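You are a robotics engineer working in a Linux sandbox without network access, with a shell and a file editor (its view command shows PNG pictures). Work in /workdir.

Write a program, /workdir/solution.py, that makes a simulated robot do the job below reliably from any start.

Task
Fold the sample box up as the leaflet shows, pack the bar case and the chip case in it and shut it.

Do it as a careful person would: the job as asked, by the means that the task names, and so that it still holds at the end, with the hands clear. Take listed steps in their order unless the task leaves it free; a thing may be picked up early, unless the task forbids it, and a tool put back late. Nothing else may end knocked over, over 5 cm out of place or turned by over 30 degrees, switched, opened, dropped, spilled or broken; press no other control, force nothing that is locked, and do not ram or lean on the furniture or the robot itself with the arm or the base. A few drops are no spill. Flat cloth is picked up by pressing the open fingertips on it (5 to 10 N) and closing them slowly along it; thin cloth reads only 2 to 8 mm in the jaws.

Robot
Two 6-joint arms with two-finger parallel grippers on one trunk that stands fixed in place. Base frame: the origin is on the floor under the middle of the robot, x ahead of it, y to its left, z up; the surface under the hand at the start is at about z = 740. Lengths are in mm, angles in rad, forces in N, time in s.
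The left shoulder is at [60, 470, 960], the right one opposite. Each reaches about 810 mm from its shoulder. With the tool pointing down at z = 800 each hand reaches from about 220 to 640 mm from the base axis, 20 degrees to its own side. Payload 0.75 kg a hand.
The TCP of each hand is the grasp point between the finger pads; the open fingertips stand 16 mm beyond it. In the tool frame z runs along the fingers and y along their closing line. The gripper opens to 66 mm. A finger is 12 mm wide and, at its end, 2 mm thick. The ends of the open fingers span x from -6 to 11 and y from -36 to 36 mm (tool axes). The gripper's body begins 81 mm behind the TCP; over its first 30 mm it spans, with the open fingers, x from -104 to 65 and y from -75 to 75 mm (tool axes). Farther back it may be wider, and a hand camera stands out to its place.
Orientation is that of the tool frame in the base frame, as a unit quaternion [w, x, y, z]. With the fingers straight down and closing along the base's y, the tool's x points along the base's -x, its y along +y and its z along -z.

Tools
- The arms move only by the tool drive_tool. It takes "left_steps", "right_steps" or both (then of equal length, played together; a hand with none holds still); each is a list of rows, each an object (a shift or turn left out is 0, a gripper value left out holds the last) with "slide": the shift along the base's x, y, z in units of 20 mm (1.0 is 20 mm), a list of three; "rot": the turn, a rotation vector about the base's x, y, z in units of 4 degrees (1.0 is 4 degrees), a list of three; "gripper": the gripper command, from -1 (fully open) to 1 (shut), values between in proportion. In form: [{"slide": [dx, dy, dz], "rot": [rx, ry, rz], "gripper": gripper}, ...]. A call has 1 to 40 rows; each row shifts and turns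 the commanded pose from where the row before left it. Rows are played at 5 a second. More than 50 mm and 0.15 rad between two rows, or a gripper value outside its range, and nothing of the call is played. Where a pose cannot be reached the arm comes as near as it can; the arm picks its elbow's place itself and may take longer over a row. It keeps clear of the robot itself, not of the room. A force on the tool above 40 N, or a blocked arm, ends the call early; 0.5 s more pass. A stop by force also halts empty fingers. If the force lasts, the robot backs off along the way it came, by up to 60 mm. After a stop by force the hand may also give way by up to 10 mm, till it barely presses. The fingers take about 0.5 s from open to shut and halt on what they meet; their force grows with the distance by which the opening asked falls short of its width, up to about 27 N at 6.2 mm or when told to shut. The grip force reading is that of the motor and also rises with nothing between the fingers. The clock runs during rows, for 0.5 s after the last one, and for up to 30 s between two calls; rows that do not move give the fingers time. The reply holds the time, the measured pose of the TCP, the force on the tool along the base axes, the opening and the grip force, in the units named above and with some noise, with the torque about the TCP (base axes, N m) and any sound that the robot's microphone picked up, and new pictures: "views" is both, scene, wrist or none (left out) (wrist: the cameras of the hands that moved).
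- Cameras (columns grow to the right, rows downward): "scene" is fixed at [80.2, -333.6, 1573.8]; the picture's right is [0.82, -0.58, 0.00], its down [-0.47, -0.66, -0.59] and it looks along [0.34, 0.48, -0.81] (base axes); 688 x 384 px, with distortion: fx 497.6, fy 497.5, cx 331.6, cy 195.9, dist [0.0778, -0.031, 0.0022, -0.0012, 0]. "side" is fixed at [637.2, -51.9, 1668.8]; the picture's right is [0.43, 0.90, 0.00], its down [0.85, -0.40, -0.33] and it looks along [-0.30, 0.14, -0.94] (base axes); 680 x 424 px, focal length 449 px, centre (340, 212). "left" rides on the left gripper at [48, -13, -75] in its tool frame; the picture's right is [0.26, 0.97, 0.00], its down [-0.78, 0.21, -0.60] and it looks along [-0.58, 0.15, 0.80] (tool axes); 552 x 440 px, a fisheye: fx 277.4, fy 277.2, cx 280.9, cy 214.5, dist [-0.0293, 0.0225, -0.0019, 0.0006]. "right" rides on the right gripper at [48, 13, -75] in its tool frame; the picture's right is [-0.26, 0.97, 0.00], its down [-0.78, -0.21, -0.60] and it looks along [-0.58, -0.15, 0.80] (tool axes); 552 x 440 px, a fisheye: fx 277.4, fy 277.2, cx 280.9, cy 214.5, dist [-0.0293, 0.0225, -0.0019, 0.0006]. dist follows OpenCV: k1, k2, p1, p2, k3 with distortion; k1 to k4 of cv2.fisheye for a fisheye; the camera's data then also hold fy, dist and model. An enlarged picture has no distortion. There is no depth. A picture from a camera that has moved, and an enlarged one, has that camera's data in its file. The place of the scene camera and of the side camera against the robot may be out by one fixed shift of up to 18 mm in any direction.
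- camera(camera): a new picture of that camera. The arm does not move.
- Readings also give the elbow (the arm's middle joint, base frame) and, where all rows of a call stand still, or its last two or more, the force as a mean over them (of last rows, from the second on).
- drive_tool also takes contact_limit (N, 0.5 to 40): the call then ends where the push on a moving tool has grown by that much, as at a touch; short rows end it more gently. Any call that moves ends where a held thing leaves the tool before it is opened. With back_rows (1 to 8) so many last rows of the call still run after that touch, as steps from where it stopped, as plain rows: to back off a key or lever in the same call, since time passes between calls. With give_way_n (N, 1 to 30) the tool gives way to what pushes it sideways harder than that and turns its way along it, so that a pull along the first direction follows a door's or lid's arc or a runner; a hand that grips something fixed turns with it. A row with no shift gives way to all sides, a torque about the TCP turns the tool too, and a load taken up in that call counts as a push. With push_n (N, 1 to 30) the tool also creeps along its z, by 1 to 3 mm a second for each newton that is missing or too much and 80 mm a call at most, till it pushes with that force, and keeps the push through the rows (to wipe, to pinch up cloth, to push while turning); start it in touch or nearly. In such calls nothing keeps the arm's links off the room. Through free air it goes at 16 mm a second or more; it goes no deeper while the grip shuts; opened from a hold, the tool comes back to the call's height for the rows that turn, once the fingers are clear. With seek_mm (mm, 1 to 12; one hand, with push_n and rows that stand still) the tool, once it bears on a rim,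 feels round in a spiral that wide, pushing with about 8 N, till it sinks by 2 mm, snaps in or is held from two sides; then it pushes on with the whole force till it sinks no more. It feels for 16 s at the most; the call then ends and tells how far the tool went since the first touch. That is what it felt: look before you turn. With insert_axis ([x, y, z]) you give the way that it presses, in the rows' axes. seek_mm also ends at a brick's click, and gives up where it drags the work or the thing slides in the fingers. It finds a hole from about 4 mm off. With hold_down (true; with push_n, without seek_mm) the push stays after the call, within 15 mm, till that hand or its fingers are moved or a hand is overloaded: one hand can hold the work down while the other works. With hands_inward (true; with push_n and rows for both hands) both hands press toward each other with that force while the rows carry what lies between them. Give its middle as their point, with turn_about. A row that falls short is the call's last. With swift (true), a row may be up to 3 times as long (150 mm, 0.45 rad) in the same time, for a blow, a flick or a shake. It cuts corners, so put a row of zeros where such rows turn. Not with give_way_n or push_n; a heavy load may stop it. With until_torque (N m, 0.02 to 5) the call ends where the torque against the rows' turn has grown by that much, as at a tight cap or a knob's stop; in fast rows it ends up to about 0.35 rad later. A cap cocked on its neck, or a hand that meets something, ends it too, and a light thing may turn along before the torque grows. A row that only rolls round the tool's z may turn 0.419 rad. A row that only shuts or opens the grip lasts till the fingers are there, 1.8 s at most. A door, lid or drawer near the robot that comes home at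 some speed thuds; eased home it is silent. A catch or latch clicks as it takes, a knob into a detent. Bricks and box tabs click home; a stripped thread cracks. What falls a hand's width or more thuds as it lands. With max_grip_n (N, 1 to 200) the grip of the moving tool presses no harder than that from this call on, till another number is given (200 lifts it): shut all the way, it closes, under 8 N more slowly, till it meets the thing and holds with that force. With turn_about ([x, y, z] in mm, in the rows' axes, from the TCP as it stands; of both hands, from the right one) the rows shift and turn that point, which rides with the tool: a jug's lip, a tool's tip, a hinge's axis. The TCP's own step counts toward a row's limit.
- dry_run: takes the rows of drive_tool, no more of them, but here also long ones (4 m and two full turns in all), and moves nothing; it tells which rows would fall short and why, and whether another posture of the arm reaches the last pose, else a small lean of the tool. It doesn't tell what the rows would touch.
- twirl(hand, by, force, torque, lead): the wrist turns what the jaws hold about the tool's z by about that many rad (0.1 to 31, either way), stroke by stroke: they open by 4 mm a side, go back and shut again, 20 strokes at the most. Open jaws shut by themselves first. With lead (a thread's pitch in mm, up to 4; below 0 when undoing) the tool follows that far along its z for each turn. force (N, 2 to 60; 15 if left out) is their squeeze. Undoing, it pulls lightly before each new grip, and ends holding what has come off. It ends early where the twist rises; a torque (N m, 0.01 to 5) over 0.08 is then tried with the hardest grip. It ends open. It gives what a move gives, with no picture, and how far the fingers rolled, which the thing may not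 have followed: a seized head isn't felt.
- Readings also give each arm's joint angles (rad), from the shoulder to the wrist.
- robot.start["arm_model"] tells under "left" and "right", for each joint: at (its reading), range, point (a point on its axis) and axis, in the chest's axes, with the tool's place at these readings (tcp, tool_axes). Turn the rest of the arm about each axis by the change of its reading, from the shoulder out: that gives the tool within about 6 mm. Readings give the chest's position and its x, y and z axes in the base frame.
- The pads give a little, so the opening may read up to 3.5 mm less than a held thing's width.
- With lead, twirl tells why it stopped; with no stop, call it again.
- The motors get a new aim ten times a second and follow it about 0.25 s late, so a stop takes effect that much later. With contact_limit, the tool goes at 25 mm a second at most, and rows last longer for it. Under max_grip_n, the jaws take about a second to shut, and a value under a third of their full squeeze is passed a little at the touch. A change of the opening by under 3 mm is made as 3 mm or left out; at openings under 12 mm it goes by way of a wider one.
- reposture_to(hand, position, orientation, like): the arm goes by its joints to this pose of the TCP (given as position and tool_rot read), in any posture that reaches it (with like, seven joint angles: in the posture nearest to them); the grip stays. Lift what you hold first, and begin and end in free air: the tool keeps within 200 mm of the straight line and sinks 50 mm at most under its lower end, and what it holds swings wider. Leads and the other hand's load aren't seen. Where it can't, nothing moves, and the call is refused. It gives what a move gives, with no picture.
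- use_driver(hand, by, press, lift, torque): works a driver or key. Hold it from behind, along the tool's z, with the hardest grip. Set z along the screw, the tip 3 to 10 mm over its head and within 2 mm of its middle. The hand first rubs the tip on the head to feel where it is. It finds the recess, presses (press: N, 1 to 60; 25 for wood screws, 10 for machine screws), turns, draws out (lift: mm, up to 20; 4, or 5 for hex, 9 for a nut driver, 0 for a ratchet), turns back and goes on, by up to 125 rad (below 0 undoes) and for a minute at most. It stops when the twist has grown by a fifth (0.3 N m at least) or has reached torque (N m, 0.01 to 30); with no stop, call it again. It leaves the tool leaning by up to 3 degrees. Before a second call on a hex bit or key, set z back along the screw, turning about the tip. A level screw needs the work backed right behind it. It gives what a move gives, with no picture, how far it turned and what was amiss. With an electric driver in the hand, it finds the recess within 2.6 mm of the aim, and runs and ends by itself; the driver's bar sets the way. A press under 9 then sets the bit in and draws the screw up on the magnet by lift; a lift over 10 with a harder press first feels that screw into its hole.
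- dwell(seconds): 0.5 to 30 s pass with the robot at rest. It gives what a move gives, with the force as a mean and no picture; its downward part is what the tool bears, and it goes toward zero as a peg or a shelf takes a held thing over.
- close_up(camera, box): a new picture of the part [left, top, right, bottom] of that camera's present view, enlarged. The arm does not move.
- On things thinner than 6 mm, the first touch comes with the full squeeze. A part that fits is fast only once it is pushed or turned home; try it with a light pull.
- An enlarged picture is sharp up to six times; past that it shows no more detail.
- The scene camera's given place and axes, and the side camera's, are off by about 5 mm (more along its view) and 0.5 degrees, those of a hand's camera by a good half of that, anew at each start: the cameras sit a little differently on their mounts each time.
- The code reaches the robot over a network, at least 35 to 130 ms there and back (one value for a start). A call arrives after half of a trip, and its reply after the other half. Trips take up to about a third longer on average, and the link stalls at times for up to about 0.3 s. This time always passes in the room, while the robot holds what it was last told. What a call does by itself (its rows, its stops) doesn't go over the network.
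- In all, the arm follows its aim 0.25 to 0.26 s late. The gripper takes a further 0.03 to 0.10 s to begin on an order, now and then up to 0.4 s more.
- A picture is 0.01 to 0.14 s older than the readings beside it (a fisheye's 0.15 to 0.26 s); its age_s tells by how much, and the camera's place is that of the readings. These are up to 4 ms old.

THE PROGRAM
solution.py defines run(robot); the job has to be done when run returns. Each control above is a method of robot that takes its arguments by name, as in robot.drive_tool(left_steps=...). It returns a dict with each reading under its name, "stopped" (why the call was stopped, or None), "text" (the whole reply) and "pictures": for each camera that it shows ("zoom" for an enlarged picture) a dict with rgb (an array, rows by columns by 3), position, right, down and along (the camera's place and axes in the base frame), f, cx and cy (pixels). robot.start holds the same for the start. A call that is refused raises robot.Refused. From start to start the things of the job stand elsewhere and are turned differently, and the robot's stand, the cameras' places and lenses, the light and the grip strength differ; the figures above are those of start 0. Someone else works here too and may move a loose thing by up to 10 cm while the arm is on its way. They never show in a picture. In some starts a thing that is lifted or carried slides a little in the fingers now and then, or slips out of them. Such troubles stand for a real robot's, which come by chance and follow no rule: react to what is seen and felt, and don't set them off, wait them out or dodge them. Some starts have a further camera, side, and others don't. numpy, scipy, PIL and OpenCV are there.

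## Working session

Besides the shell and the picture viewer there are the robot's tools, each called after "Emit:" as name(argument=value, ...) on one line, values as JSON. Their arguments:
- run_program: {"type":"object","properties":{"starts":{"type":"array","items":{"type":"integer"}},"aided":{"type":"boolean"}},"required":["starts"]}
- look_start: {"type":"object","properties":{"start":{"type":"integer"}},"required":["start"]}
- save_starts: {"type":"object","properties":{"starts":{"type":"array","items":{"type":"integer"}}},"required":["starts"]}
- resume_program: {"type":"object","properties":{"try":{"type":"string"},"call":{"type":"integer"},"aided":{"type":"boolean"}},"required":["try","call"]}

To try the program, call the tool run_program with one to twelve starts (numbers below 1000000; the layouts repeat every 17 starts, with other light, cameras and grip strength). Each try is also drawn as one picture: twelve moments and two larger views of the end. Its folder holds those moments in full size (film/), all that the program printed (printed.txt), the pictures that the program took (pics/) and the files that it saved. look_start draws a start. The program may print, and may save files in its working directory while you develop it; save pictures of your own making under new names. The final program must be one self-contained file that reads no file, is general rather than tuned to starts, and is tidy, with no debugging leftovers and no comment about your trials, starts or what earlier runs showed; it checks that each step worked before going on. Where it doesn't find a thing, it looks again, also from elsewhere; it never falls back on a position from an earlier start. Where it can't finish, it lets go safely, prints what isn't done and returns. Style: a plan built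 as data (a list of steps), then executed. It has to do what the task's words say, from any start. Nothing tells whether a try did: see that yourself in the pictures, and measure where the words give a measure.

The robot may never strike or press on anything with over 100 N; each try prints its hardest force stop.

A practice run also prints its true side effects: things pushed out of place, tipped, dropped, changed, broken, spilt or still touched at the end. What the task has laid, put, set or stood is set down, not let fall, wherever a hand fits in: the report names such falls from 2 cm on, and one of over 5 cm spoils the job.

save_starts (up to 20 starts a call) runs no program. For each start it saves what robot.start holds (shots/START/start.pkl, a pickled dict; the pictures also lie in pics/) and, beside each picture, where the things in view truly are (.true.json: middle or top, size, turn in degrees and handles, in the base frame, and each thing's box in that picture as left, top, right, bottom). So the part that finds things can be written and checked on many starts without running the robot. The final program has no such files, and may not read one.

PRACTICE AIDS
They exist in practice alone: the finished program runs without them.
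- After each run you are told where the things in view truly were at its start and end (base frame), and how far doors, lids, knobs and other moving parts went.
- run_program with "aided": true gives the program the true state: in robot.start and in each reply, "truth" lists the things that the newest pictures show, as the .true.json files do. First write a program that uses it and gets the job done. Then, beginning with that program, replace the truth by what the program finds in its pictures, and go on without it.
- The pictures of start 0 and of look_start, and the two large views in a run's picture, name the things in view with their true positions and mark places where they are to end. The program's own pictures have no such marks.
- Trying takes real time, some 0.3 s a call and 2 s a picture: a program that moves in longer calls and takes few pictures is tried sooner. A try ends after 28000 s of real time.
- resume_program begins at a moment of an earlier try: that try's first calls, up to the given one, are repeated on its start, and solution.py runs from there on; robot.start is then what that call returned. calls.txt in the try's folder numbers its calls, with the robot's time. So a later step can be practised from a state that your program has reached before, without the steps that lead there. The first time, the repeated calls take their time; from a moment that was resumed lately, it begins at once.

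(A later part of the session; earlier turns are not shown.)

```bash
cd /workdir; cat src/5_tracking.py; sed -n 1,300p src/6_job.py
```

```text
# ---------------------------------------------------------------- keeping track

class Eye:
    """A hand's camera and its seat in the fingertips' frame."""

    def __init__(self, hand, shot):
        tips, axes = hand.read()
        view = View(shot, np.ones(3))
        self.hand, self.seats = hand, []
        self.told = axes.T @ (view.eye - tips), axes.T @ view.axes
        self.seat = self.told

    def refine(self, view):
        """Improve the seat with one more picture of the open fingers."""
        self.seats.append(fit_seat(View(view.shot, view.white), *self.told, self.hand.width))
        change = np.median(self.seats, 0)
        self.seat = self.told[0] + change[:3], rotation(change[3:]) @ self.told[1]

    def camera(self, shot, errors):
        """The camera's pose at a shot, as a function of a change of the joint errors."""
        view, arm = View(shot, np.ones(3)), self.hand.arm
        axes = Rotation.from_matrix(view.axes @ self.told[1].T).as_matrix()
        joints = arm.inverse(view.eye - axes @ self.told[0], axes, self.hand.joints()) + errors

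        def pose(change):
            tips, axes, _ = arm.forward(joints + change)
            return tips + axes @ self.seat[0], axes @ self.seat[1]

        return pose


class Tracker:
    """The things' poses and the arms' joint errors, kept as one Gaussian that each hand's picture narrows."""
    PASSING = np.diag([0] * 3 + [0.003 ** 2] * 6)       # the part of the joint errors that changes with posture

    def __init__(self, rig, things):
        shots = rig.reply['pictures']
        self.rig, self.things = rig, things
        self.whites = {camera: white_of(shot['rgb']) for camera, shot in shots.items()}
        self.eyes = {side: Eye(hand, shots[side]) for side, hand in rig.hands.items()}
        self.errors = {side: np.zeros(6) for side in HANDS}
        self.slots = {side: np.arange(6) + 6 * i for i, side in enumerate(HANDS)}
        self.slots.update({thing.name: np.arange(3) + 12 + 3 * i for i, thing in enumerate(things)})
        self.covariance = np.diag([0.03 ** 2] * 12 + [1.0] * 3 * len(things))

    def view(self, camera):
        view = View(self.rig.picture(camera), self.whites[camera])
        if camera in self.eyes:
            view.eye, view.axes = self.eyes[camera].camera(view.shot, self.errors[camera])(0)
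        return view

    def loosen(self, thing, shift, turn):
        """Allow for a thing having moved."""
        slot = self.slots[thing.name]
        self.covariance[slot, slot] += vec(shift, shift, turn) ** 2

    def search(self, thing, views, yaws, reach):
        """Look for a thing all over the table; return whether it was found."""
        score, pose = locate(thing, views, yaws, reach)
        if score > 0.5:
            thing.pose = pose
            self.loosen(thing, 30, 8)
        return score > 0.5

    def update(self, thing, side, view, wide=False):
        """Take in a hand's picture of a thing; return how many edge points it bore out, None if it disagrees."""
        chosen = np.r_[self.slots[thing.name], self.slots[side]]
        prior = self.covariance[np.ix_(chosen, chosen)] + self.PASSING
        camera = self.eyes[side].camera(view.shot, self.errors[side])
        first = np.zeros(3)
        if wide:
            view.eye, view.axes = camera(0)
            first = locate(thing, [view], thing.pose[2] + np.arange(-12, 13, 6), 60)[1] - thing.pose
        result = fit(thing, view, camera, prior, first)
        if result.against > 6 + 0.3 * result.found:
            return None
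        gain = self.covariance[:, chosen] @ np.linalg.inv(prior)
        change = gain @ result.change
        self.covariance -= gain @ (prior - result.covariance) @ gain.T
        for other in self.things:
            other.pose = other.pose + change[self.slots[other.name]]
        for name, hand in self.rig.hands.items():
            self.errors[name] = self.errors[name] + change[self.slots[name]]
            hand.errors = hand.errors + change[self.slots[name]]
        self.rig.hands[side].errors = self.errors[side] + result.change[3:] - change[self.slots[side]]
        thing.angles.update(result.angles)
        return result.found


# ---------------------------------------------------------------- the job

U, V, Z = np.eye(3)
SIGN = {'far': 1, 'near': -1, 'back': 1, 'front': -1}
WORKPLACE = vec(370, 0)
STATIONS = [((330, 300, 215), -60), ((300, 230, 240), 70), ((330, 130, 240), 0), ((400, 200, 240), -130)]
SIDINGS = [Frame((285, -370, 90)), Frame((455, -370, 90))]

Hold = namedtuple('Hold', 'role point lean force grip heading', defaults=[False, 90])
ON_FRONT_WALL = Hold('front', (0, -120, 1), 28, 18)
ON_BACK_WALL = Hold('back', (0, 100, 1), 28, 18)
BY_FAR_SIDE = Hold('back', (72, 20, 41), 30, 16, grip=True)
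IN_BASE = Hold('front', (0, 0, 1), 22, 18)
OVER_INNER_WALL = Hold('front', (0, -48, 61), 55, 16)
ON_WALL_TOP = Hold('front', (0, -51, 61), 62, 14)


def toward(angle):
    """The direction of a panel behind the base that has turned up by an angle."""
    return vec(0, cos(angle), sin(angle))


def on_lid(wall, lid, along, off=0):
    """A point along the lid from its hinge, and off it to the outside."""
    return vec(0, 56.5, 1.5) + 58.1 * toward(wall) + along * toward(wall + lid) + off * toward(wall + lid - 90)


class Job:
    def __init__(self, robot):
        self.rig = Rig(robot)
        self.box = sample_box()
        self.cases = {'bar case': case('bar case', 95, 50, vec(-1, 0, 1)),
                      'chip case': case('chip case', 80, 52, vec(1, -1, 0))}
        self.tracker = Tracker(self.rig, [self.box, *self.cases.values()])
        self.holding, self.attempt = None, 0

    def hand(self, role):
        return self.rig.hands['left' if SIGN[role] == self.box.mirror else 'right']

    # ------------------------------------------------------------ looking

    def look(self, hand, thing, *creases, wide=False):
        """Bring a thing's pose up to date from where a hand is, searching the named creases widely."""
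        view = self.tracker.view(hand.side)
        self.tracker.loosen(thing, *((25, 8) if wide else (4, 1.5)))
        for crease in creases:
            thing.angles[crease], thing.doubts[crease] = scan(thing, view, crease), 8.0
        found = self.tracker.update(thing, hand.side, view, wide)
        thing.doubts.update(dict.fromkeys(creases, 3.0))
        if found is None:
            raise Trouble(f'the {thing.name} is not as it was')
        return found

    def expect(self, hand, crease, angle, least, most=130):
        """Check that a crease has come to rest near an angle."""
        self.box.angles[crease] = angle
        self.look(hand, self.box, crease)
        if not least <= self.box.angles[crease] <= most:
            raise Trouble(f'the {crease} stands at {self.box.angles[crease]:.0f} degrees')

    def expect_card(self, hand, panel):
        if not 0.8 < hand.width < 4:
            raise Trouble(f'the {panel} is not in the jaws')

    def find(self, things, yaws):
        """Search for things with every camera, if need be with the hands elsewhere."""
        for station in STATIONS:
            self.clear_hands(station)
            views = [self.tracker.view(camera) for camera in self.tracker.whites]
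            things = [thing for thing in things if not self.tracker.search(thing, views, yaws, 520)]
            if not things:
                return
        raise Trouble(f'the {things[0].name} is nowhere to be seen')

    def study(self, hand, stations, wide=False):
        """Learn a hand's errors from pictures of the flat blank in different postures."""
        good = 0
        for place, heading, lean in stations:
            hand.travel(hand.own.at(place, rot_x(-lean) @ rot_z(heading) @ DOWN, 66))
            view = self.tracker.view(hand.side)
            self.tracker.eyes[hand.side].refine(view)
            good += (self.tracker.update(self.box, hand.side, view, wide and not good) or 0) > 30
        self.withdraw(hand)
        if good < 2:
            raise Trouble(f'the {hand.side} hand does not see the blank clearly')

    def survey(self):
        self.box.mirror = 1
        self.find(self.tracker.things, range(-180, 180, 6))
        yaw = self.box.pose[2]
        if abs(yaw) > 90:
            self.box.mirror, self.box.pose[2] = -1, yaw - 180 * np.sign(yaw)
        for hand in self.rig.hands.values():
            self.study(hand, [((330, 200, 220), -50, 0), ((330, 70, 200), 0, 15), ((360, 80, 220), 50, 0)], wide=True)

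    def calibrate(self):
        for hand in self.rig.hands.values():
            self.study(hand, [((370, 170, 150), -90, 15), ((330, 60, 130), -20, 40), ((370, 0, 150), 60, 25),
                              ((370, 90, 120), 0, 0), ((420, 60, 150), -130, 10)])

    # ------------------------------------------------------------ coming and going

    def rise(self, hand):
        hand.rise(max(130, self.box.height() + 35) if hand is self.hand('back') else 130)

    def withdraw(self, hand, station=STATIONS[0]):
        place, heading = station
        pose = hand.own.at(place, rot_z(heading) @ DOWN, 66)
        if norm(pose.in_room()[0] - hand.aim()[0]) > 15:
            self.rise(hand)
            hand.travel(pose)

    def clear_hands(self, station=STATIONS[0]):
        self.release()
        for hand in self.rig.hands.values():
            self.withdraw(hand, station)

    def approach(self, hand, pose, height=60):
        """Come down to a pose, with a last look from above it."""
        hand.travel(pose.shifted(0, 0, height))
        self.look(hand, pose.frame)
        hand.go(pose, rest=1)
        hand.settle()

    def holding_pose(self, hold):
        s = SIGN[hold.role]
        axes = rot_x(-s * hold.lean) @ rot_z(hold.heading * s) @ DOWN
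        return self.box.at(hold.point + 5 * axes[:, 0], axes, 44 if hold.grip else 56)

    def press(self, hold, height=45):
        hand, pose = self.hand(hold.role), self.holding_pose(hold)
        self.approach(hand, pose if hold.grip else pose.shifted(0, 0, 5), height)
        self.holding = hold
        if hold.grip:
            hand.jaws(0)
            self.expect_card(hand, 'far side')
        hand.work(pose.opened(None), push=(0, 0, -hold.force), rest=2)

    def release(self):
        """Lift the holding hand clear before it moves aside, so that it does not drag the box."""
        if self.holding:
            hold, self.holding = self.holding, None
            hand = self.hand(hold.role)
            hand.work(hand.here().shifted(0, 0, 1 if hold.grip else 8), rest=1)
            if hold.grip:
                hand.jaws(24, rest=2)
            hand.rise(130)

    def hold(self, hold):
        """Have one hand keep the box down at the workplace."""
        if hold == self.holding:
            return
        same_hand = hold and self.holding and hold.role == self.holding.role
        self.release()
        if hold:
            if not same_hand:
                self.centre()
            self.press(hold)

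    def centre(self, shift=20, turn=8):
        """Slide the box under the fingertips to where both hands reach all of it."""
        goal = vec(*WORKPLACE, 0)
        for _ in range(5):
            self.clear_hands()
            for hand in self.rig.hands.values():
                self.look(hand, self.box)
            way = goal - self.box.pose
            if norm(way[:2]) < shift and abs(way[2]) < turn:
                return
            roles = ['front'] if self.box.angles['back wall'] > 15 else ['front', 'back']
            hold = max((Hold(role, (0, 5, 1.5), lean, 12, heading=heading)
                        for role in roles for lean in (0, 10, 20, 32) for heading in (90, -90)),
                       key=lambda h: min(self.hand(h.role).ease(self.holding_pose(h)), 0.3) - h.lean / 500)
            self.press(hold)
            self.box.pose = goal + np.r_[unit(way[:2]) * min(12, norm(way[:2])), 0]
            self.hand(hold.role).work(self.holding_pose(hold), push=(0, 0, -12), speed=50, spin=20, rest=2)
            self.box.pose = goal.copy()
            self.tracker.loosen(self.box, 10, 4)
        raise Trouble('the box does not slide to the workplace')

    # ------------------------------------------------------------ folding

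    def lift_edge(self, hand, crease, edge, outward, axes, span):
        """Pinch a flat panel between its free edge and a fingertip pressed down behind its crease, and roll it up."""
        def pinch(roll, opening, height=0):
            pivot = vec(*edge, CARD + height) - span * outward
            return self.box.at(pivot, about(np.cross(outward, Z), roll) @ axes, opening, -outward)

        if self.box.angles[crease] >= 6:
            return
        wide, push = min(66, span + 4), -14 * Z - 3 * outward
        self.approach(hand, pinch(-1.5, wide, 5))
        hand.work(pinch(-1.5, wide), push=-14 * Z, speed=30, rest=1)
        hand.work(pinch(-1.5, span - 1.5).opened(span - 5), push=push, rest=3)
        hand.work(*[pinch(roll, span - 2).opened(None) for roll in np.linspace(5, 30, 5)], push=0.75 * push, rest=18)
        hand.work(pinch(30, 66, 2), rest=2)
        hand.work(pinch(10, 66, 10), pinch(5, 66, 45), rest=1)
        self.expect(hand, crease, 13, 6)

    def fold_side(self, end):
        """Lift a side, get a fingertip under it and bend it far over, as it springs back by a third."""
        hand, crease, s = self.hand('back'), f'{end} side', SIGN[end]
        axes = rot_x(-15) @ rot_z(-90) @ DOWN

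        def tip(u, z, lean):
            return self.box.at((s * u, 25, z), rot_y(s * lean) @ axes, 66, s * U)

        def behind(angle, lean):
            return tip(71.5 + 46 * cos(angle) + 1.5 * sin(angle), 1.5 + 46 * sin(angle) - 1.5 * cos(angle), lean)

        self.lift_edge(hand, crease, (s * 129.5, 25), s * U, axes, 64.5)
        hand.travel(tip(135, 45 if self.box.angles[crease] < 30 else 80, 3))
        hand.go(tip(135, 3, 3), rest=1)
        arc = [behind(angle, lean) for angle, lean in ((45, 6), (60, 6), (80, 3), (100, 0), (120, 0), (139, 0))]
        hand.work(tip(124, 3, 4), tip(116, 18, 6), *arc, speed=60)
        hand.work(behind(150, -5), push=(10 + 3 * self.attempt) * vec(-s * sin(146), 0, cos(146)), speed=30, rest=1)
        self.rig.wait(10)
        hand.work(*arc[-2:0:-1], tip(100, 110, 0), speed=80, rest=1)
        for ear in ('back', 'front'):
            self.box.angles[f'{end} {ear} ear'], self.box.doubts[f'{end} {ear} ear'] = -8, 8.0
        self.expect(hand, crease, 87, 83)

    def fold_ear(self, end, role):
        """Grip an ear from above and swing it far round its crease."""
        hand, crease, s, e = self.hand(role), f'{end} {role} ear', SIGN[end], SIGN[role]

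        def swung(angle, opening=None):
            side = self.box.angles[f'{end} side']
            up, inward = vec(s * cos(side), 0, sin(side)), vec(-s * sin(side), 0, cos(side))
            point = vec(s * 71.5, e * 53.3, 1.5) + 33 * up + 45 * (e * cos(angle) * V + sin(angle) * inward)
            return self.box.at(point, rot_z(s * e * (angle - 90)) @ DOWN, opening)

        start = self.box.angles[crease]
        self.approach(hand, swung(start, 50), 65)
        hand.jaws(0)
        self.expect_card(hand, crease)
        hand.work(*[swung(angle) for angle in np.arange(153, start, -6.2)[::-1]])
        self.rig.wait(9)
        self.expect_card(hand, crease)
        hand.work(*[swung(angle) for angle in np.linspace(146, 92, 10)])
        hand.jaws(20, rest=1)
        hand.work(swung(92).shifted(0, 0, 80), rest=1)
        self.expect(hand, crease, 91, 84)

    def raise_front_wall(self):
        """Lift the inner wall's edge, get a fingertip under it and push the front wall up against the ears."""
        hand = self.hand('front')

        def tip(v, z, lean=35, opening=52):
            return self.box.at((50, v, z), rot_x(lean) @ DOWN, opening, -V)

        arc = [tip(-56.5 - 50 * cos(angle) - 1.5 * sin(angle), 1.5 + 50 * sin(angle) - 1.5 * cos(angle), lean)
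               for angle, lean in ((55, 35), (75, 33), (93, 30))]
        self.lift_edge(hand, 'inner wall', (50, -180.3), -V, DOWN, 62.5)
        hand.travel(tip(-192, 50, 20, 60))
        hand.go(tip(-188, 3), rest=1)
        hand.work(tip(-170, 3), tip(-160, 25), tip(-143, 48), tip(-110, 44), *arc, speed=45)
        self.rig.wait(6)
        hand.work(arc[1], arc[0], tip(-110, 50, 35, 60), tip(-150, 110, 35, 60), rest=1)
        self.expect(hand, 'front wall', 50, 38)

    def roll_in_inner_wall(self):
        """Push the inner wall over the ears and down, then pinch it against the front wall."""
        hand = self.hand('front')

        def behind(wall, inner, lean, along=40, off=0):
            top = wall + np.clip(inner - wall - 22, 0, 95)
            point = (vec(-14, -56.5, 1.5) + 57.8 * toward(180 - wall) + 6.9 * toward(180 - top)
                     + along * toward(180 - inner) + (1.5 + off) * toward(270 - inner))
            return self.box.at(point, rot_x(lean) @ DOWN, 66 if inner < 170 else min(66, (point[1] + 60) / cos(lean)), V)

        def pinch(lean, opening):
            return self.box.at((-14, -58, 13), rot_x(lean) @ DOWN, opening, -V)

        self.rig.clicks = 0
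        hand.travel(behind(48, 58, 42, 70, 35))
        hand.go(behind(48, 58, 42, 48, 35), behind(48, 58, 42, 40, 12), rest=1)
        hand.work(behind(52, 64, 42), behind(62, 80, 40), behind(75, 105, 40), behind(86, 130, 36, 44),
                  behind(90, 155, 30, 46), behind(90, 175, 25, 47), speed=50)
        hand.work(*[behind(90, angle, np.interp(angle, (175, 235), (25, 6)), 49) for angle in range(180, 251, 5)],
                  speed=25, rest=2)
        for lean, opening in ((8, 22), (16, 15), (22, 10)):
            hand.work(pinch(lean, opening).opened(opening - 6), spin=10, rest=4)
        hand.jaws(0, rest=6)
        hand.work(pinch(0, 10).opened(None), rest=4)
        hand.jaws(hand.width + 20, rest=2)
        hand.rise(100)
        hand.work(self.box.at((-14, -130, 120), rot_x(15) @ DOWN, 66), rest=1)
        self.box.angles.update({'wall top': 80, 'inner wall': 100})
        self.box.doubts.update({'wall top': 3.0, 'inner wall': 3.0})
        self.expect(hand, 'front wall', 90, 80)

    def seat_tabs(self):
        """Press on the wall's top till the tabs click into their slots."""
        self.centre()
        self.press(Hold('front', (0, -50, 61), 35, 16 + 3 * self.attempt))
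        self.release()
        if self.rig.clicks < 2:
            raise Trouble('the tabs have not clicked home')
        self.box.angles.update({'wall top': 85, 'inner wall': 95})
```

```bash
cd /workdir; sed -n 300,620p src/6_job.py
```

```text
        self.box.angles.update({'wall top': 85, 'inner wall': 95})

    def on_flap(self, wall, lid, flap, opening=None, along=18):
        turn = wall + lid + flap
        return self.box.at(on_lid(wall, lid, 102.8) + along * toward(turn), rot_x(turn - 90) @ DOWN, opening)

    def lead_flap(self, hand, *stages):
        """Lead the gripped flap through stages of the back wall's, the lid's and its own angle."""
        hand.work(*[self.on_flap(*angles) for a, b in zip(stages, stages[1:])
                    for angles in np.linspace(a, b, int(np.abs(np.subtract(a, b)).max() / 7) + 2)[1:]], speed=70)

    def chain(self):
        return [self.box.angles[crease] for crease in ('back wall', 'lid', 'flap')]

    def see_profile(self, *creases):
        """Take the back hand round to where it sees back wall, lid and flap from the side."""
        hand = self.hand('back')
        self.rise(hand)
        hand.travel(self.box.at((-110, 130, 205), rot_z(-10) @ DOWN, 66))
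        self.look(hand, self.box, *creases)
        return hand

    def raise_back_wall(self):
        """Lift the flap, grip it and draw lid and back wall up by it."""
        hand = self.hand('back')

        def tip(v, z):
            return self.box.at((0, v, z), rot_x(-46) @ DOWN, 40, V)

        if self.box.angles['back wall'] < 15:
            self.lift_edge(hand, 'flap', (0, 267.5), V, DOWN, 58)
            hand.travel(tip(282, 40))
            hand.go(tip(277, 4), rest=1)
            stages = [(0, 14, 30), (3, 30, 25), (40, 28, 10), (70, 12, 5), (95, 0, 0)]
            hand.work(tip(258, 3), self.on_flap(*stages[0], 40), speed=40)
        else:
            stages = [self.chain(), (70, 12, 5), (95, 0, 0)]
            self.reach_flap(hand)
        hand.jaws(0)
        self.expect_card(hand, 'flap')
        self.lead_flap(hand, *stages)
        self.rig.wait(8)
        self.expect_card(hand, 'flap')
        self.lead_flap(hand, (95, 0, 0), (58, 8, 5))
        hand.jaws(40, rest=2)
        hand.work(self.on_flap(58, 8, 5, 40, 80))
        self.box.angles.update({'lid': 7, 'flap': 5})
        self.box.doubts.update({'lid': 3.0, 'flap': 3.0})
        self.box.angles['back wall'] = 44
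        self.expect(self.see_profile('back wall', 'lid'), 'back wall', self.box.angles['back wall'], 33)

    def fold_wing(self, end):
        """Twist a wing up in the grip, then pinch it flat against the lid, as it springs back far."""
        hand, crease, s = self.hand('back'), f'{end} wing', SIGN[end]
        wall, lid, _ = self.chain()
        along, inward = toward(wall + lid), toward(wall + lid + 90)

        def gripped(angle, opening=None, back=0):
            point = on_lid(wall, lid, 66 + back) + s * (66.7 + 40 * cos(angle)) * U + 40 * sin(angle) * inward
            return self.box.at(point, tool_axes(-along, s * sin(angle) * U - cos(angle) * inward), opening)

        def pinched(angle, off=0, back=0):
            wing = vec(66.7 + 40 * cos(angle) + 3 * sin(angle), 40 * sin(angle) - 3 * cos(angle))
            rest = vec(np.interp(angle, (45, 90, 120, 160), (60, 52, 43, 31)),
                       np.interp(angle, (45, 90, 120, 145), (-18, -12, -5, -1.5)))
            middle, across = np.array([wing + rest, wing - rest]) @ np.array([s * U, inward]) / 2
            return self.box.at(on_lid(wall, lid, 70 + back, off) + middle, tool_axes(-along, -across), min(66, 2 * norm(across)))

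        start = self.box.angles[crease]
        if start < 55:
            hand.travel(gripped(start, 60, 100))
            hand.go(gripped(start, 60), rest=1)
            hand.jaws(0)
            self.expect_card(hand, crease)
            hand.work(*[gripped(angle) for angle in np.arange(118, start, -6)[::-1]])
            self.rig.wait(3)
            self.expect_card(hand, crease)
            hand.work(*[gripped(angle) for angle in np.linspace(112, 66, 9)])
            hand.jaws(30, rest=1)
            hand.work(gripped(66, 30, 100))
            self.box.angles[crease], self.box.doubts[crease] = 66, 5.0
        hand.travel(pinched(45, 45, 90))
        hand.work(pinched(45, 45), pinched(45))
        hand.work(*[pinched(angle) for angle in range(52, 158, 7)], rest=2)
        self.rig.wait(8 + 4 * self.attempt)
        hand.work(*[pinched(angle) for angle in range(150, 72, -7)], pinched(66, 30), pinched(66, 30, 90))
        self.box.angles[crease] = 92
        self.expect(self.see_profile('back wall'), crease, 92, 84)

    def reach_flap(self, hand):
        hand.travel(self.on_flap(*self.chain(), 60, 80))
        hand.go(self.on_flap(*self.chain(), 60), rest=1)

    def fold_flap(self):
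        """Bend the flap square, but no farther: it is its spring against the inner wall that keeps the lid shut."""
        hand = self.see_profile('back wall')
        self.reach_flap(hand)
        hand.jaws(0)
        self.expect_card(hand, 'flap')
        self.lead_flap(hand, self.chain(), (36, 6, 97))
        self.rig.wait(7)
        self.lead_flap(hand, (36, 6, 97), (42, 7, 55))
        hand.jaws(40, rest=2)
        hand.work(self.on_flap(42, 7, 55, 40, 70))
        self.box.angles['flap'] = 54
        self.expect(self.see_profile('back wall'), 'flap', 54, 42)

    # ------------------------------------------------------------ the cases

    def grip_pose(self, frame, heading, lean, height=6.0):
        return frame.at((0, 0, height), rot_z(heading) @ rot_y(-lean) @ DOWN, 66)

    def pick(self, thing, leans):
        """Grip a case across its width; one that lies too far off is first drawn nearer by its top."""
        hand = self.rig.hands['right']
        if self.attempt:
            self.find([thing], range(0, 180, 8))
        for _ in range(5):
            heading, lean = max(((heading, lean) for heading in (0, 180) for lean in leans),
                                key=lambda way: min(hand.ease(self.grip_pose(thing, *way)), 0.25) - way[1] / 500)
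            pose, before = self.grip_pose(thing, heading, lean), thing.pose.copy()
            if hand.ease(pose) < 0.05:
                self.draw_nearer(hand, thing)
                continue
            hand.travel(pose.shifted(0, 0, 75))
            self.look(hand, thing, wide=True)
            if norm(thing.pose - before) < 12:
                break
        else:
            raise Trouble(f'the {thing.name} is out of reach')
        hand.go(pose.shifted(0, 0, 18), rest=1)
        hand.settle()
        self.look(hand, thing)
        hand.work(pose, speed=60)
        hand.jaws(0, rest=4)
        if not 44 < hand.width < 56:
            raise Trouble(f'the {thing.name} is not in the jaws')
        hand.carrying = True
        return hand, lean

    def draw_nearer(self, hand, thing):
        way = unit(hand.arm.points[1][:2] - thing.pose[:2])
        heading = np.degrees(np.arctan2(-way[1], -way[0])) - thing.pose[2]

        def on_top(height, lean=32):
            return thing.at((0, 0, 15 + height), rot_z(heading) @ rot_y(-lean) @ DOWN, 30)

        hand.travel(on_top(75))
        self.look(hand, thing, wide=True)
        self.approach(hand, on_top(6), 25)
        hand.work(on_top(0), push=(0, 0, -8), rest=1)
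        thing.pose = thing.pose + np.r_[80 * way, 0]
        hand.work(on_top(0, 22), push=(0, 0, -8), speed=40, rest=2)
        hand.work(on_top(10, 22), on_top(75, 15), rest=1)
        self.look(hand, thing, wide=True)

    def put(self, hand, thing, *way):
        """Carry a case along a way, set it down at its end and go back."""
        *way, end = [pose.opened(None) for pose in way]
        hand.rise(way[0].tips[2], speed=70)
        for pose in way:
            hand.travel(pose, speed=120)
        hand.settle()
        hand.work(end, speed=45, rest=1)
        hand.carrying = False
        if hand.width < 40:
            raise Trouble(f'the {thing.name} has slipped from the jaws')
        hand.jaws(hand.width + 10, rest=2)
        hand.work(*way[:0:-1], way[0].shifted(0, 0, max(0, 100 - way[0].tips[2])), rest=1)

    def set_aside(self, name):
        thing = self.cases[name]
        other, = (c for c in self.cases.values() if c is not thing)
        siding = max(SIDINGS, key=lambda frame: norm(frame.pose[:2] - other.pose[:2]))
        hand, lean = self.pick(thing, (0, 10, 20, 30))
        pose = self.grip_pose(siding, 0, lean)
        self.put(hand, thing, pose.shifted(0, 0, 28), pose)
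        thing.pose = siding.pose.copy()
        self.look(hand, thing, wide=True)

    def pack(self, name, heading, floor):
        thing = self.cases[name]
        self.centre()
        hand, _ = self.pick(thing, (0,))
        pose = max((self.grip_pose(self.box, heading + flip, 0, floor + 6).shifted(0, 3, 0) for flip in (0, 180)),
                   key=hand.ease)
        over_the_lid = [pose.shifted(-35, 0, self.box.height() + 22 - floor)] if hand is self.hand('back') else []
        self.put(hand, thing, *over_the_lid, pose.shifted(0, 0, 78 - floor), pose)

    # ------------------------------------------------------------ shutting

    def shut(self):
        """Raise the back wall, tip the lid over, sweep the flap in behind the inner wall and press the lid down."""
        hand = self.see_profile('back wall')

        def low(point):
            return self.box.at(point, rot_x(-55) @ DOWN, 0)

        def on(turn, along, lean, opening=0, tilt=0):
            return self.box.at(on_lid(90, turn - 90, along, 1.5), rot_x(-lean) @ rot_y(-tilt) @ DOWN, opening, V - Z)

        def round_flap(turn, flap, along, lean):
            point = on_lid(90, turn - 90, 102.8) + along * toward(turn + flap) + 1.5 * toward(turn + flap - 90)
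            along_lid, opening = np.linalg.solve(np.c_[toward(turn), toward(180 - lean)][1:],
                                                 (point - on_lid(90, turn - 90, 0, 1.5))[1:])
            return on(turn, along_lid, lean, min(66, opening), 10)

        hand.travel(self.box.at((-60, 260, 190), rot_x(-25) @ DOWN, 0))
        hand.go(low((0, 230, 150)), low((0, 200, 44)), low((0, 150, 32)), rest=1)
        hand.work(*[low(vec(0, 56.5, 1.5) + 50 * toward(a) + 1.5 * toward(a - 90)) for a in np.linspace(35, 86, 7)], speed=50)
        hand.go(*[low(on_lid(88, turn - 88, along, 2.5)) for along, turn in ((5, 100), (30, 106), (76, 114))], speed=50)
        hand.go(on(122, 78, 54), on(128, 78, 51), speed=30, rest=1)
        hand.go(*[on(129, 78, 48, opening) for opening in (16, 32, 48, 64)], on(131, 78, 35, 64, 5), on(133, 78, 22, 64, 10),
                speed=40, rest=1)
        hand.settle()
        hand.work(round_flap(134, 55, 43, 14), round_flap(135, 70, 43, 9), round_flap(136, 85, 42, 6), speed=40, push=(0, 2, 0))
        hand.work(round_flap(137, 100, 41, 4), round_flap(139, 113, 38, 3), speed=40, push=(0, 3, 0))
        hand.work(round_flap(148, 114, 28, 3), round_flap(155, 112, 20, 4), round_flap(161, 108, 13, 6), speed=40, push=(0, 3, -2))
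        hand.work(on(162, 48, 10, 66, 10), speed=40, push=(0, 1, -3))
        if hand.miss()[0][2] < -13:
            raise Trouble('the lid is caught on the way down')
        holder, holder_pose, self.holding = self.hand('front'), self.holding_pose(self.holding), None
        holder.work(holder_pose.shifted(0, 0, 6), rest=1)
        holder.work(holder_pose.shifted(0, -50, 16))
        hand.work(*[on(turn, 48, 10, 66, 10) for turn in (168, 175, 181)], speed=30, push=(0, 1, -6), rest=2)
        self.rig.wait(8)
        hand.work(on(181, 48, 10, 66, 10).shifted(0, 0, 12), speed=40)
        hand.rise(150)
        self.box.angles.update({'back wall': 89, 'lid': 92, 'flap': 88})
        self.clear_hands()
        self.rig.wait(5)
        self.expect(self.see_profile('back wall', 'lid'), 'lid', 92, 85)
        self.clear_hands()

    # ------------------------------------------------------------ when a step fails

    def let_go(self):
        """Set down what is carried, ease both grips and draw the hands back."""
        self.holding = None
        for hand in self.rig.hands.values():
            if hand.carrying and hand.width > 40:
                hand.work(hand.here().shifted(0, 0, 6 - hand.here().tips[2]), speed=40)
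            hand.carrying = False
            hand.work(hand.here().shifted(0, 0, 2).opened(min(66, hand.width + 16)), rest=3)
            if hand.here().tips[2] < 170:
                hand.back_off(70)
        for hand in self.rig.hands.values():
            hand.rise(200)
            self.withdraw(hand)

    def take_stock(self, creases):
        """See afresh where the box is and how the creases of a failed step stand."""
        for wide in (False, True):
            try:
                for hand in self.rig.hands.values():
                    self.look(hand, self.box, *creases, wide=wide)
                return
            except Trouble:
                self.find([self.box], self.box.pose[2] + np.arange(-48, 49, 6))
        raise Trouble('the box cannot be made out')


Step = namedtuple('Step', 'title hold action arguments creases', defaults=[(), ()])
PLAN = [
    Step('find the blank', None, Job.survey),
    *[Step(f'set the {name} aside', None, Job.set_aside, (name,)) for name in ('bar case', 'chip case')],
    Step('bring the blank between the hands', None, Job.centre, (10, 5)),
    Step('learn the errors of both hands', None, Job.calibrate),
    *[Step(f'fold up the {end} side', ON_FRONT_WALL, Job.fold_side, (end,), [f'{end} side']) for end in ('far', 'near')],
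    *[Step(f'fold in the {end} {role} ear', hold, Job.fold_ear, (end, role), [f'{end} {role} ear'])
      for role, hold, ends in (('back', ON_FRONT_WALL, ('near', 'far')), ('front', ON_BACK_WALL, ('far', 'near')))
      for end in ends],
    Step('raise the front wall', BY_FAR_SIDE, Job.raise_front_wall, (), ['front wall', 'inner wall']),
    Step('roll in the inner wall', BY_FAR_SIDE, Job.roll_in_inner_wall, (), ['front wall', 'wall top', 'inner wall']),
    Step('seat the tabs', None, Job.seat_tabs),
    Step('raise the back wall', IN_BASE, Job.raise_back_wall, (), ['back wall', 'lid', 'flap']),
    *[Step(f'fold in the {end} wing', IN_BASE, Job.fold_wing, (end,), ['back wall', f'{end} wing']) for end in ('far', 'near')],
    Step('fold in the flap', OVER_INNER_WALL, Job.fold_flap, (), ['back wall', 'flap']),
    Step('pack the chip case', None, Job.pack, ('chip case', 90, CARD)),
    Step('pack the bar case', None, Job.pack, ('bar case', 0, CARD + 16)),
    Step('shut the box', ON_WALL_TOP, Job.shut, (), ['back wall', 'lid', 'flap'])]


def carry_out(job, step):
    """Try a step a few times, letting go and looking afresh in between; return whether it was done."""
    for job.attempt in range(5):
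        try:
            if job.attempt:
                job.let_go()
                if step is not PLAN[0]:
                    job.take_stock(step.creases)
            job.hold(step.hold)
            step.action(job, *step.arguments)
            return True
        except Trouble as trouble:
            print(f'{step.title}: {trouble}')
    return False


def run(robot):
    job = Job(robot)
    for number, step in enumerate(PLAN):
        if not carry_out(job, step):
            try:
                job.let_go()
            except Trouble as trouble:
                print(f'letting go: {trouble}')
            print('Not done:', '; '.join(step.title for step in PLAN[number:]))
            return
    print('The box is folded, packed and shut.')
```

```bash
cd /workdir; cat hooks.py build.py fake.py ed.py tv.py; ls runs | tail -20
```

```text
# ================================================================ DEV HOOKS
import pickle, glob, sys
np.set_printoptions(precision=1, suppress=True, linewidth=200)
import builtins
_OUT = []
def print(*a, loud=False):
    t = ' '.join(map(str, a)); _OUT.append(t); open('dev.txt', 'w').write('\n'.join(_OUT) + '\n')
    if loud or not t.startswith((' ', '===')): builtins.print(t[:110])
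TRUTH = {}; LOG = []; STATES = {}; N = [0]; SHOWN = {}
def _short(k): return ''.join(w[0] for w in k.split()) if k != 'lid' else k
def _true_angles(job):
    out = {}
    for k, v in TRUTH.items():
        if 'now' in v:
            far, near = ('right', 'left') if job.box.mirror > 0 else ('left', 'right')
            out[k.replace('sample box ', '').replace(far, 'far').replace(near, 'near').replace('lid wing', 'wing').replace('lid flap', 'flap')] = v['now']
    return out
_call = Rig.call
def call(self, name, **k):
    r = _call(self, name, **k); N[0] += 1
    if r.get('pictures'):
        TRUTH.clear(); TRUTH.update({t['name']: t for t in r.get('truth', [])})
    for l in r['text'].split('\n'):
        if l.startswith('heard') or 'out of reach' in l: print(f'   ![{N[0]}]', l[:120])
    if r.get('stopped'): print(f'   STOP[{N[0]}]', r['stopped'][:100])
    return r
Rig.call = call
_update = Tracker.update; _fit = fit; LAST = [None]
def fit(*a, **k):
    LAST[0] = _fit(*a, **k); return LAST[0]
def update(self, thing, side, view, wide=False):
    before = dict(n=N[0], side=side, name=thing.name, pose=thing.pose.copy(), mirror=thing.mirror, angles=dict(thing.angles), doubts=dict(thing.doubts), errors=self.errors[side].copy(),
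                  seat=self.eyes[side].seat, told=self.eyes[side].told, white=view.white, cov=self.covariance.copy(), truth=dict(TRUTH), wide=wide, ta=_true_angles(JOB[0]))
    r = _update(self, thing, side, view, wide); f = LAST[0]; t = TRUTH.get(thing.name); LOG.append(dict(before, fit=tuple(f), ok=r))
    ta = _true_angles(JOB[0]); txt = ''
    if thing is JOB[0].box:
        for k, v in thing.angles.items():
            tv = ta.get(k)
            if thing.doubts[k] > 5 or tv is not None and abs(v - tv - SHOWN.get(k, 0)) > 3.5:
                txt += f' {_short(k)}={v:.0f}' + ('' if tv is None else f'/{tv:.0f}'); SHOWN[k] = 0 if tv is None else v - tv
    d = '' if not t else np.r_[thing.pose[:2] - t['centre'][:2], (thing.pose[2] - t['yaw'] + 90) % 180 - 90]
    if VERBOSE or r is None or txt: print(f'  [{N[0]}]{side[0]} {thing.name[:3]} {f.found}/{f.against} mv{f.change[:3]} d{d}{txt}' + (' BAD' if r is None else ''))
    return r
Tracker.update = update
_locate = locate
def locate(thing, views, *a, **k):
    r = _locate(thing, views, *a, **k)
    if len(views) > 1 and (VERBOSE or r[0] < .3): print(f'  [{N[0]}] locate {thing.name} {r[0]:.2f} {r[1]}')
    return r
JOB = [None]; PREV = {}
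def probe(tag=''):
    job = JOB[0]; job.rig.picture('side' if 'side' in job.tracker.whites else 'scene'); b = TRUTH.get('sample box', {}); ta = _true_angles(job)
    txt = ' '.join(f'{_short(k)}={v:.0f}' for k, v in sorted(ta.items()) if abs(v - PREV.get(k, 0)) > 1.5 and not PREV.update({k: v}))
    print(f'      {tag} box', *[int(x) for x in b.get('centre', [])], b.get('yaw'), b.get('tilt'), txt)
_work = Hand.work
def work(self, *poses, **k):
    f = sys._getframe(1)
    while f.f_code.co_name in ('go', 'travel', 'rise', 'jaws', 'settle', 'back_off', '<listcomp>'): f = f.f_back
    try: _work(self, *poses, **k)
    finally:
        name = f.f_code.co_name; Q = JOB[0].box.in_room()[1]; e = -self.miss()[0] @ Q
        if name in TRACE or name in PROBE or norm(e) > 12:
            print(f'    [{N[0]}]{self.side[0]} {name}:{f.f_lineno - f.f_code.co_firstlineno} e{e} F{(self.rig.reply[self.side + "_wrist_force"] @ Q).round().astype(int)} w{self.width}/{self.rig.reply[self.side + "_grip_force"]}')
        if name in PROBE and (k.get('push') is not None or name != 'shut') and sys._getframe(1).f_code.co_name not in ('go', 'rise'): probe()
Hand.work = work
def _key(r): return (*r['left_position'], *r['right_position'], *r['left_joint angles'])
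def mark(job, number):
    job.rig.wait(.5); robot, reply = job.rig.robot, job.rig.reply; job.rig.robot = job.rig.reply = None
    def flat(o): return {k: v for k, v in o.__dict__.items() if k not in ('rig', 'hand', 'things', 'eyes', 'hands', 'arm', 'own')}
    S = dict(number=number, n=N[0], holding=job.holding and tuple(job.holding), clicks=job.rig.clicks, model=MODEL[0], tracker=flat(job.tracker), hands={s: flat(h) for s, h in job.rig.hands.items()},
             eyes={s: flat(e) for s, e in job.tracker.eyes.items()}, things=[{k: getattr(t, k) for k in ('pose', 'mirror', 'angles', 'doubts')} for t in job.tracker.things])
    job.rig.robot, job.rig.reply = robot, reply; STATES[_key(reply)] = pickle.dumps(S)
    pickle.dump(STATES, open('state.pkl', 'wb')); pickle.dump((LOG, MODEL[0]), open('log.pkl', 'wb'))
    print(f'=== {number} {PLAN[number].title} | call {N[0]} t {reply["time_s"]:.0f}')
MODEL = [None]
def run(robot):
    first = 0; S = None
    if robot.start['time_s'] > 0:
        for f in sorted(glob.glob('/workdir/runs/*/state.pkl'))[::-1]:
            A = pickle.load(open(f, 'rb')); k = min(A, key=lambda k: np.abs(np.subtract(k, _key(robot.start))).max())
            if np.abs(np.subtract(k, _key(robot.start))).max() < .6: S = pickle.loads(A[k]); break
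        robot.start.update(S['model']); robot.start['pictures'] = pickle.load(open('/workdir/shots/0/start.pkl', 'rb'))['pictures']
    MODEL[0] = {k: robot.start[k] for k in ('arm_model', 'chest position')}
    job = JOB[0] = Job(robot)
    if S:
        first = S['number'] + 1; N[0] = S['n']; job.holding = S['holding'] and Hold(*S['holding']); job.rig.clicks = S['clicks']; job.tracker.__dict__.update(S['tracker'])
        for s in HANDS: job.rig.hands[s].__dict__.update(S['hands'][s]); job.tracker.eyes[s].__dict__.update(S['eyes'][s])
        for t, d in zip(job.tracker.things, S['things']): t.__dict__.update(d)
    try:
        for number in range(first, min(UPTO + 1, len(PLAN))):
            if not carry_out(job, PLAN[number]):
                print('Not done:', PLAN[number].title); return
            mark(job, number)
            if number == 4: print('   errors', *[job.tracker.errors[s] * 1000 for s in HANDS])
    finally:
        pickle.dump((LOG, MODEL[0]), open('log.pkl', 'wb'))
import glob,sys
s=''.join(open(f).read() for f in sorted(glob.glob('/workdir/src/[1-9]_*.py')))
if sys.argv[1]!='final':
    o=dict(UPTO=99,VERBOSE=0,TRIES=5,TRACE="'lift_edge fold_side raise_front_wall press centre put pick fold_ear'.split()",PROBE="'shut roll_in_inner_wall'.split()"); o.update(a.split('=') for a in sys.argv[2:])
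    s=s.replace('for job.attempt in range(5)','for job.attempt in range(TRIES)')+open('/workdir/hooks.py').read()+''.join(f'{k} = {v}\n' for k,v in o.items())
open('/workdir/solution.py','w').write(s)
# offline: perfect follower, no pictures; reports reach and clearances
import glob,pickle,sys
exec(''.join(open(f).read() for f in sorted(glob.glob('/workdir/src/[1-9]_*.py'))))
from lib import hull,pts,gap,SLAB
from dev import truth
np.set_printoptions(precision=1,suppress=True,linewidth=200)
class Fake:
    Refused=KeyError
    def __init__(s,n): s.start=pickle.load(open(f'/workdir/shots/{n}/start.pkl','rb'))
def box_gap(box,X):
    T,S=box.placed(); L=np.einsum('nij,nki->nkj',T,X[None]-S[:,None]); d=(np.einsum('nmj,nkj->nkm',box.planes[...,:3],L)-box.planes[:,None,:,3]).max(2)
    i=d.min(1).argmin(); return d.min(),list(box.panels)[i]
def check(n,verbose):
    T=truth(n); job=Job(Fake(n)); rig=job.rig; rig.reply=dict(rig.reply); W={s:66 for s in HANDS}; worst={}; rows=[0]
    def note(k,v,lim,extra=''):
        if v<lim and v<worst.get(k,(999,))[0]: worst[k]=(v,extra)
    def hullpts(h):
        p,R=h.read(); return p+pts(hull(W[h.side]))@R.T
    def work(s,*poses,speed=120,spin=32,push=None,rest=0):
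        tips,axes=s.aim(); q=s.aimed; o=rig.hands['left' if s.side=='right' else 'right']; fn=[f.function+':'+str(f.lineno) for f in __import__('inspect').stack(0)[1:5] if f.function not in('go','travel','rise')][0]; Xo=hullpts(o)
        for pose in poses:
            e,E=pose.in_room(); t=rotvec(E@axes.T); k=int(max(norm(e-tips)/speed,np.degrees(norm(t))/spin)/ROW-1e-6)+1; rows[0]+=k
            if pose.opening is not None: W[s.side]=pose.opening
            B=hull(W[s.side]); P=pts(B); nb=len(pts(B[:5]))
            for a in np.arange(k,0,-2)[::-1]/k:
                p,R=tips+a*(e-tips),rotation(a*t)@axes; q=s.arm.inverse(p,R,q); X=p+P@R.T
                note(s.side[0]+' stretch',590-norm(p-216*R[:,2]-s.arm.points[1]),0,fn); note(s.side[0]+' q5',q[4]*100,33,fn); note(s.side[0]+' limit',100*min((q-s.arm.limits[:,0]).min(),(s.arm.limits[:,1]-q).min()),8,fn)
                note('hands',gap(B,(Xo-p)@R),12,fn); note('slab',gap(SLAB,X),10,fn); note('table',X[:nb,2].min()-740,9,fn)
                g,name=box_gap(job.box,X[:nb]); note(s.side[0]+' body-'+name,g,6,fn)
                if speed>=200: g,name=box_gap(job.box,np.vstack([X,p])); note(s.side[0]+' travel-'+name,g,8,fn)
            tips,axes=e,E
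        rows[0]+=rest+4; s.aimed=q; x=Rotation.from_matrix(axes).as_quat(); w=W[s.side]
        rig.reply.update({s.side+'_position':tips-16*axes[:,2],s.side+'_tool_rot':[x[3],*x[:3]],s.side+'_joint angles':np.insert(q,2,0),s.side+'_width':w if w else 50 if 'case' in step.title else 2})
    Hand.work=work
    def wait(t): rows[0]+=5*t
    rig.wait=wait; job.tracker.view=lambda c:None; job.tracker.update=lambda *a,**k:99; Eye.refine=lambda *a:0
    def look(hand,thing,*c,wide=False):
        rig.clicks=2; return 99
    job.look=look; seen={}
    def search(thing,*a):
        if thing.name not in seen: t=T[thing.name]; seen[thing.name]=vec(*t['centre'][:2],t['yaw'])
        thing.pose=seen[thing.name].copy(); return True
    job.tracker.search=search; find=job.find
    dn=job.draw_nearer
    job.draw_nearer=lambda *a:(print('   draw nearer'),dn(*a))
    for i,step in enumerate(PLAN[:UP]):
        worst.clear(); ok=carry_out(job,step)
        if worst or verbose: print(n,i,step.title,f't={rows[0]/5:.0f}',*[f'| {k} {v:.0f} {e}' for k,(v,e) in worst.items()])
UP=int(sys.argv[1])
for n in sys.argv[2:]: check(int(n),UP>10)
def sub(f,*pairs):
    import glob; f=glob.glob(f'/workdir/src/{f}_*')[0] if isinstance(f,int) else f
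    s=open(f).read()
    for a,b in pairs:
        if isinstance(a,tuple):
            assert s.count(a[0])==1,(a[0],s.count(a[0])); i=s.index(a[0]); j=s.index(a[1],i); s=s[:i]+b+s[j:]
        else:
            assert s.count(a)==1,(a,s.count(a)); s=s.replace(a,b)
    open(f,'w').write(s)
# offline vision test helpers
import glob,pickle,time,sys,json
exec(''.join(open(f).read() for f in sorted(glob.glob('/workdir/src/[123]_*.py'))))
from dev import load,truth
np.set_printoptions(precision=1,suppress=True,linewidth=200)
def qmat(q): return Rotation.from_quat([q[1],q[2],q[3],q[0]]).as_matrix()
def rig(S,h):
    arm=Arm(S['arm_model'][h],vec(0,0,960)); R=qmat(S[h+'_tool_rot']); p=np.array(S[h+'_position'])+16*R[:,2]; c=S['pictures'][h]
    return arm,R.T@(c['position']-p),R.T@np.column_stack([c['right'],c['down'],c['along']])
def camera_of(rg,c,off=np.zeros(6)):
    arm,mp,mR=rg; R=np.column_stack([c['right'],c['down'],c['along']])@mR.T; R=Rotation.from_matrix(R).as_matrix(); q=arm.solve(c['position']-R@mp,R)+off
    def cam(e):
        p,R,_=arm.forward(q+e); return p+R@mp,R@mR
    return cam
def draw(thing,view,placed,scale=1):
    im=cv2.resize(view.shot['rgb'],None,fx=scale,fy=scale,interpolation=cv2.INTER_CUBIC)
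    seen,px,n,outer=visible_edges(thing,view,placed); off,found=outline_offsets(thing,view,px,n,3)
    for p,o,f in zip(px,outer,found): cv2.circle(im,tuple(np.int32(((p+.5)*scale-.5)*16)),16,(0,255,255) if not o else (0,255,0) if f else (255,0,0),-1,shift=4)
    return im
def sheet(ims,cols,out='/workdir/a.png',scale=1):
    h=max(i.shape[0] for i in ims); w=max(i.shape[1] for i in ims); M=np.zeros((h*((len(ims)+cols-1)//cols),w*cols,3),np.uint8)
    for k,i in enumerate(ims): M[k//cols*h:k//cols*h+i.shape[0],k%cols*w:k%cols*w+i.shape[1]]=i
    cv2.imwrite(out,cv2.resize(M,None,fx=scale,fy=scale,interpolation=cv2.INTER_AREA)[...,::-1])
039_start13
040_start13
041_start13
042_start13
043_start13
044_start13
045_start13
046_start13
047_start13
048_start13
049_start13
050_start13
051_start13
052_start13
053_start13
054_start13
055_start15
055_start2
055_start6
055_start9
```

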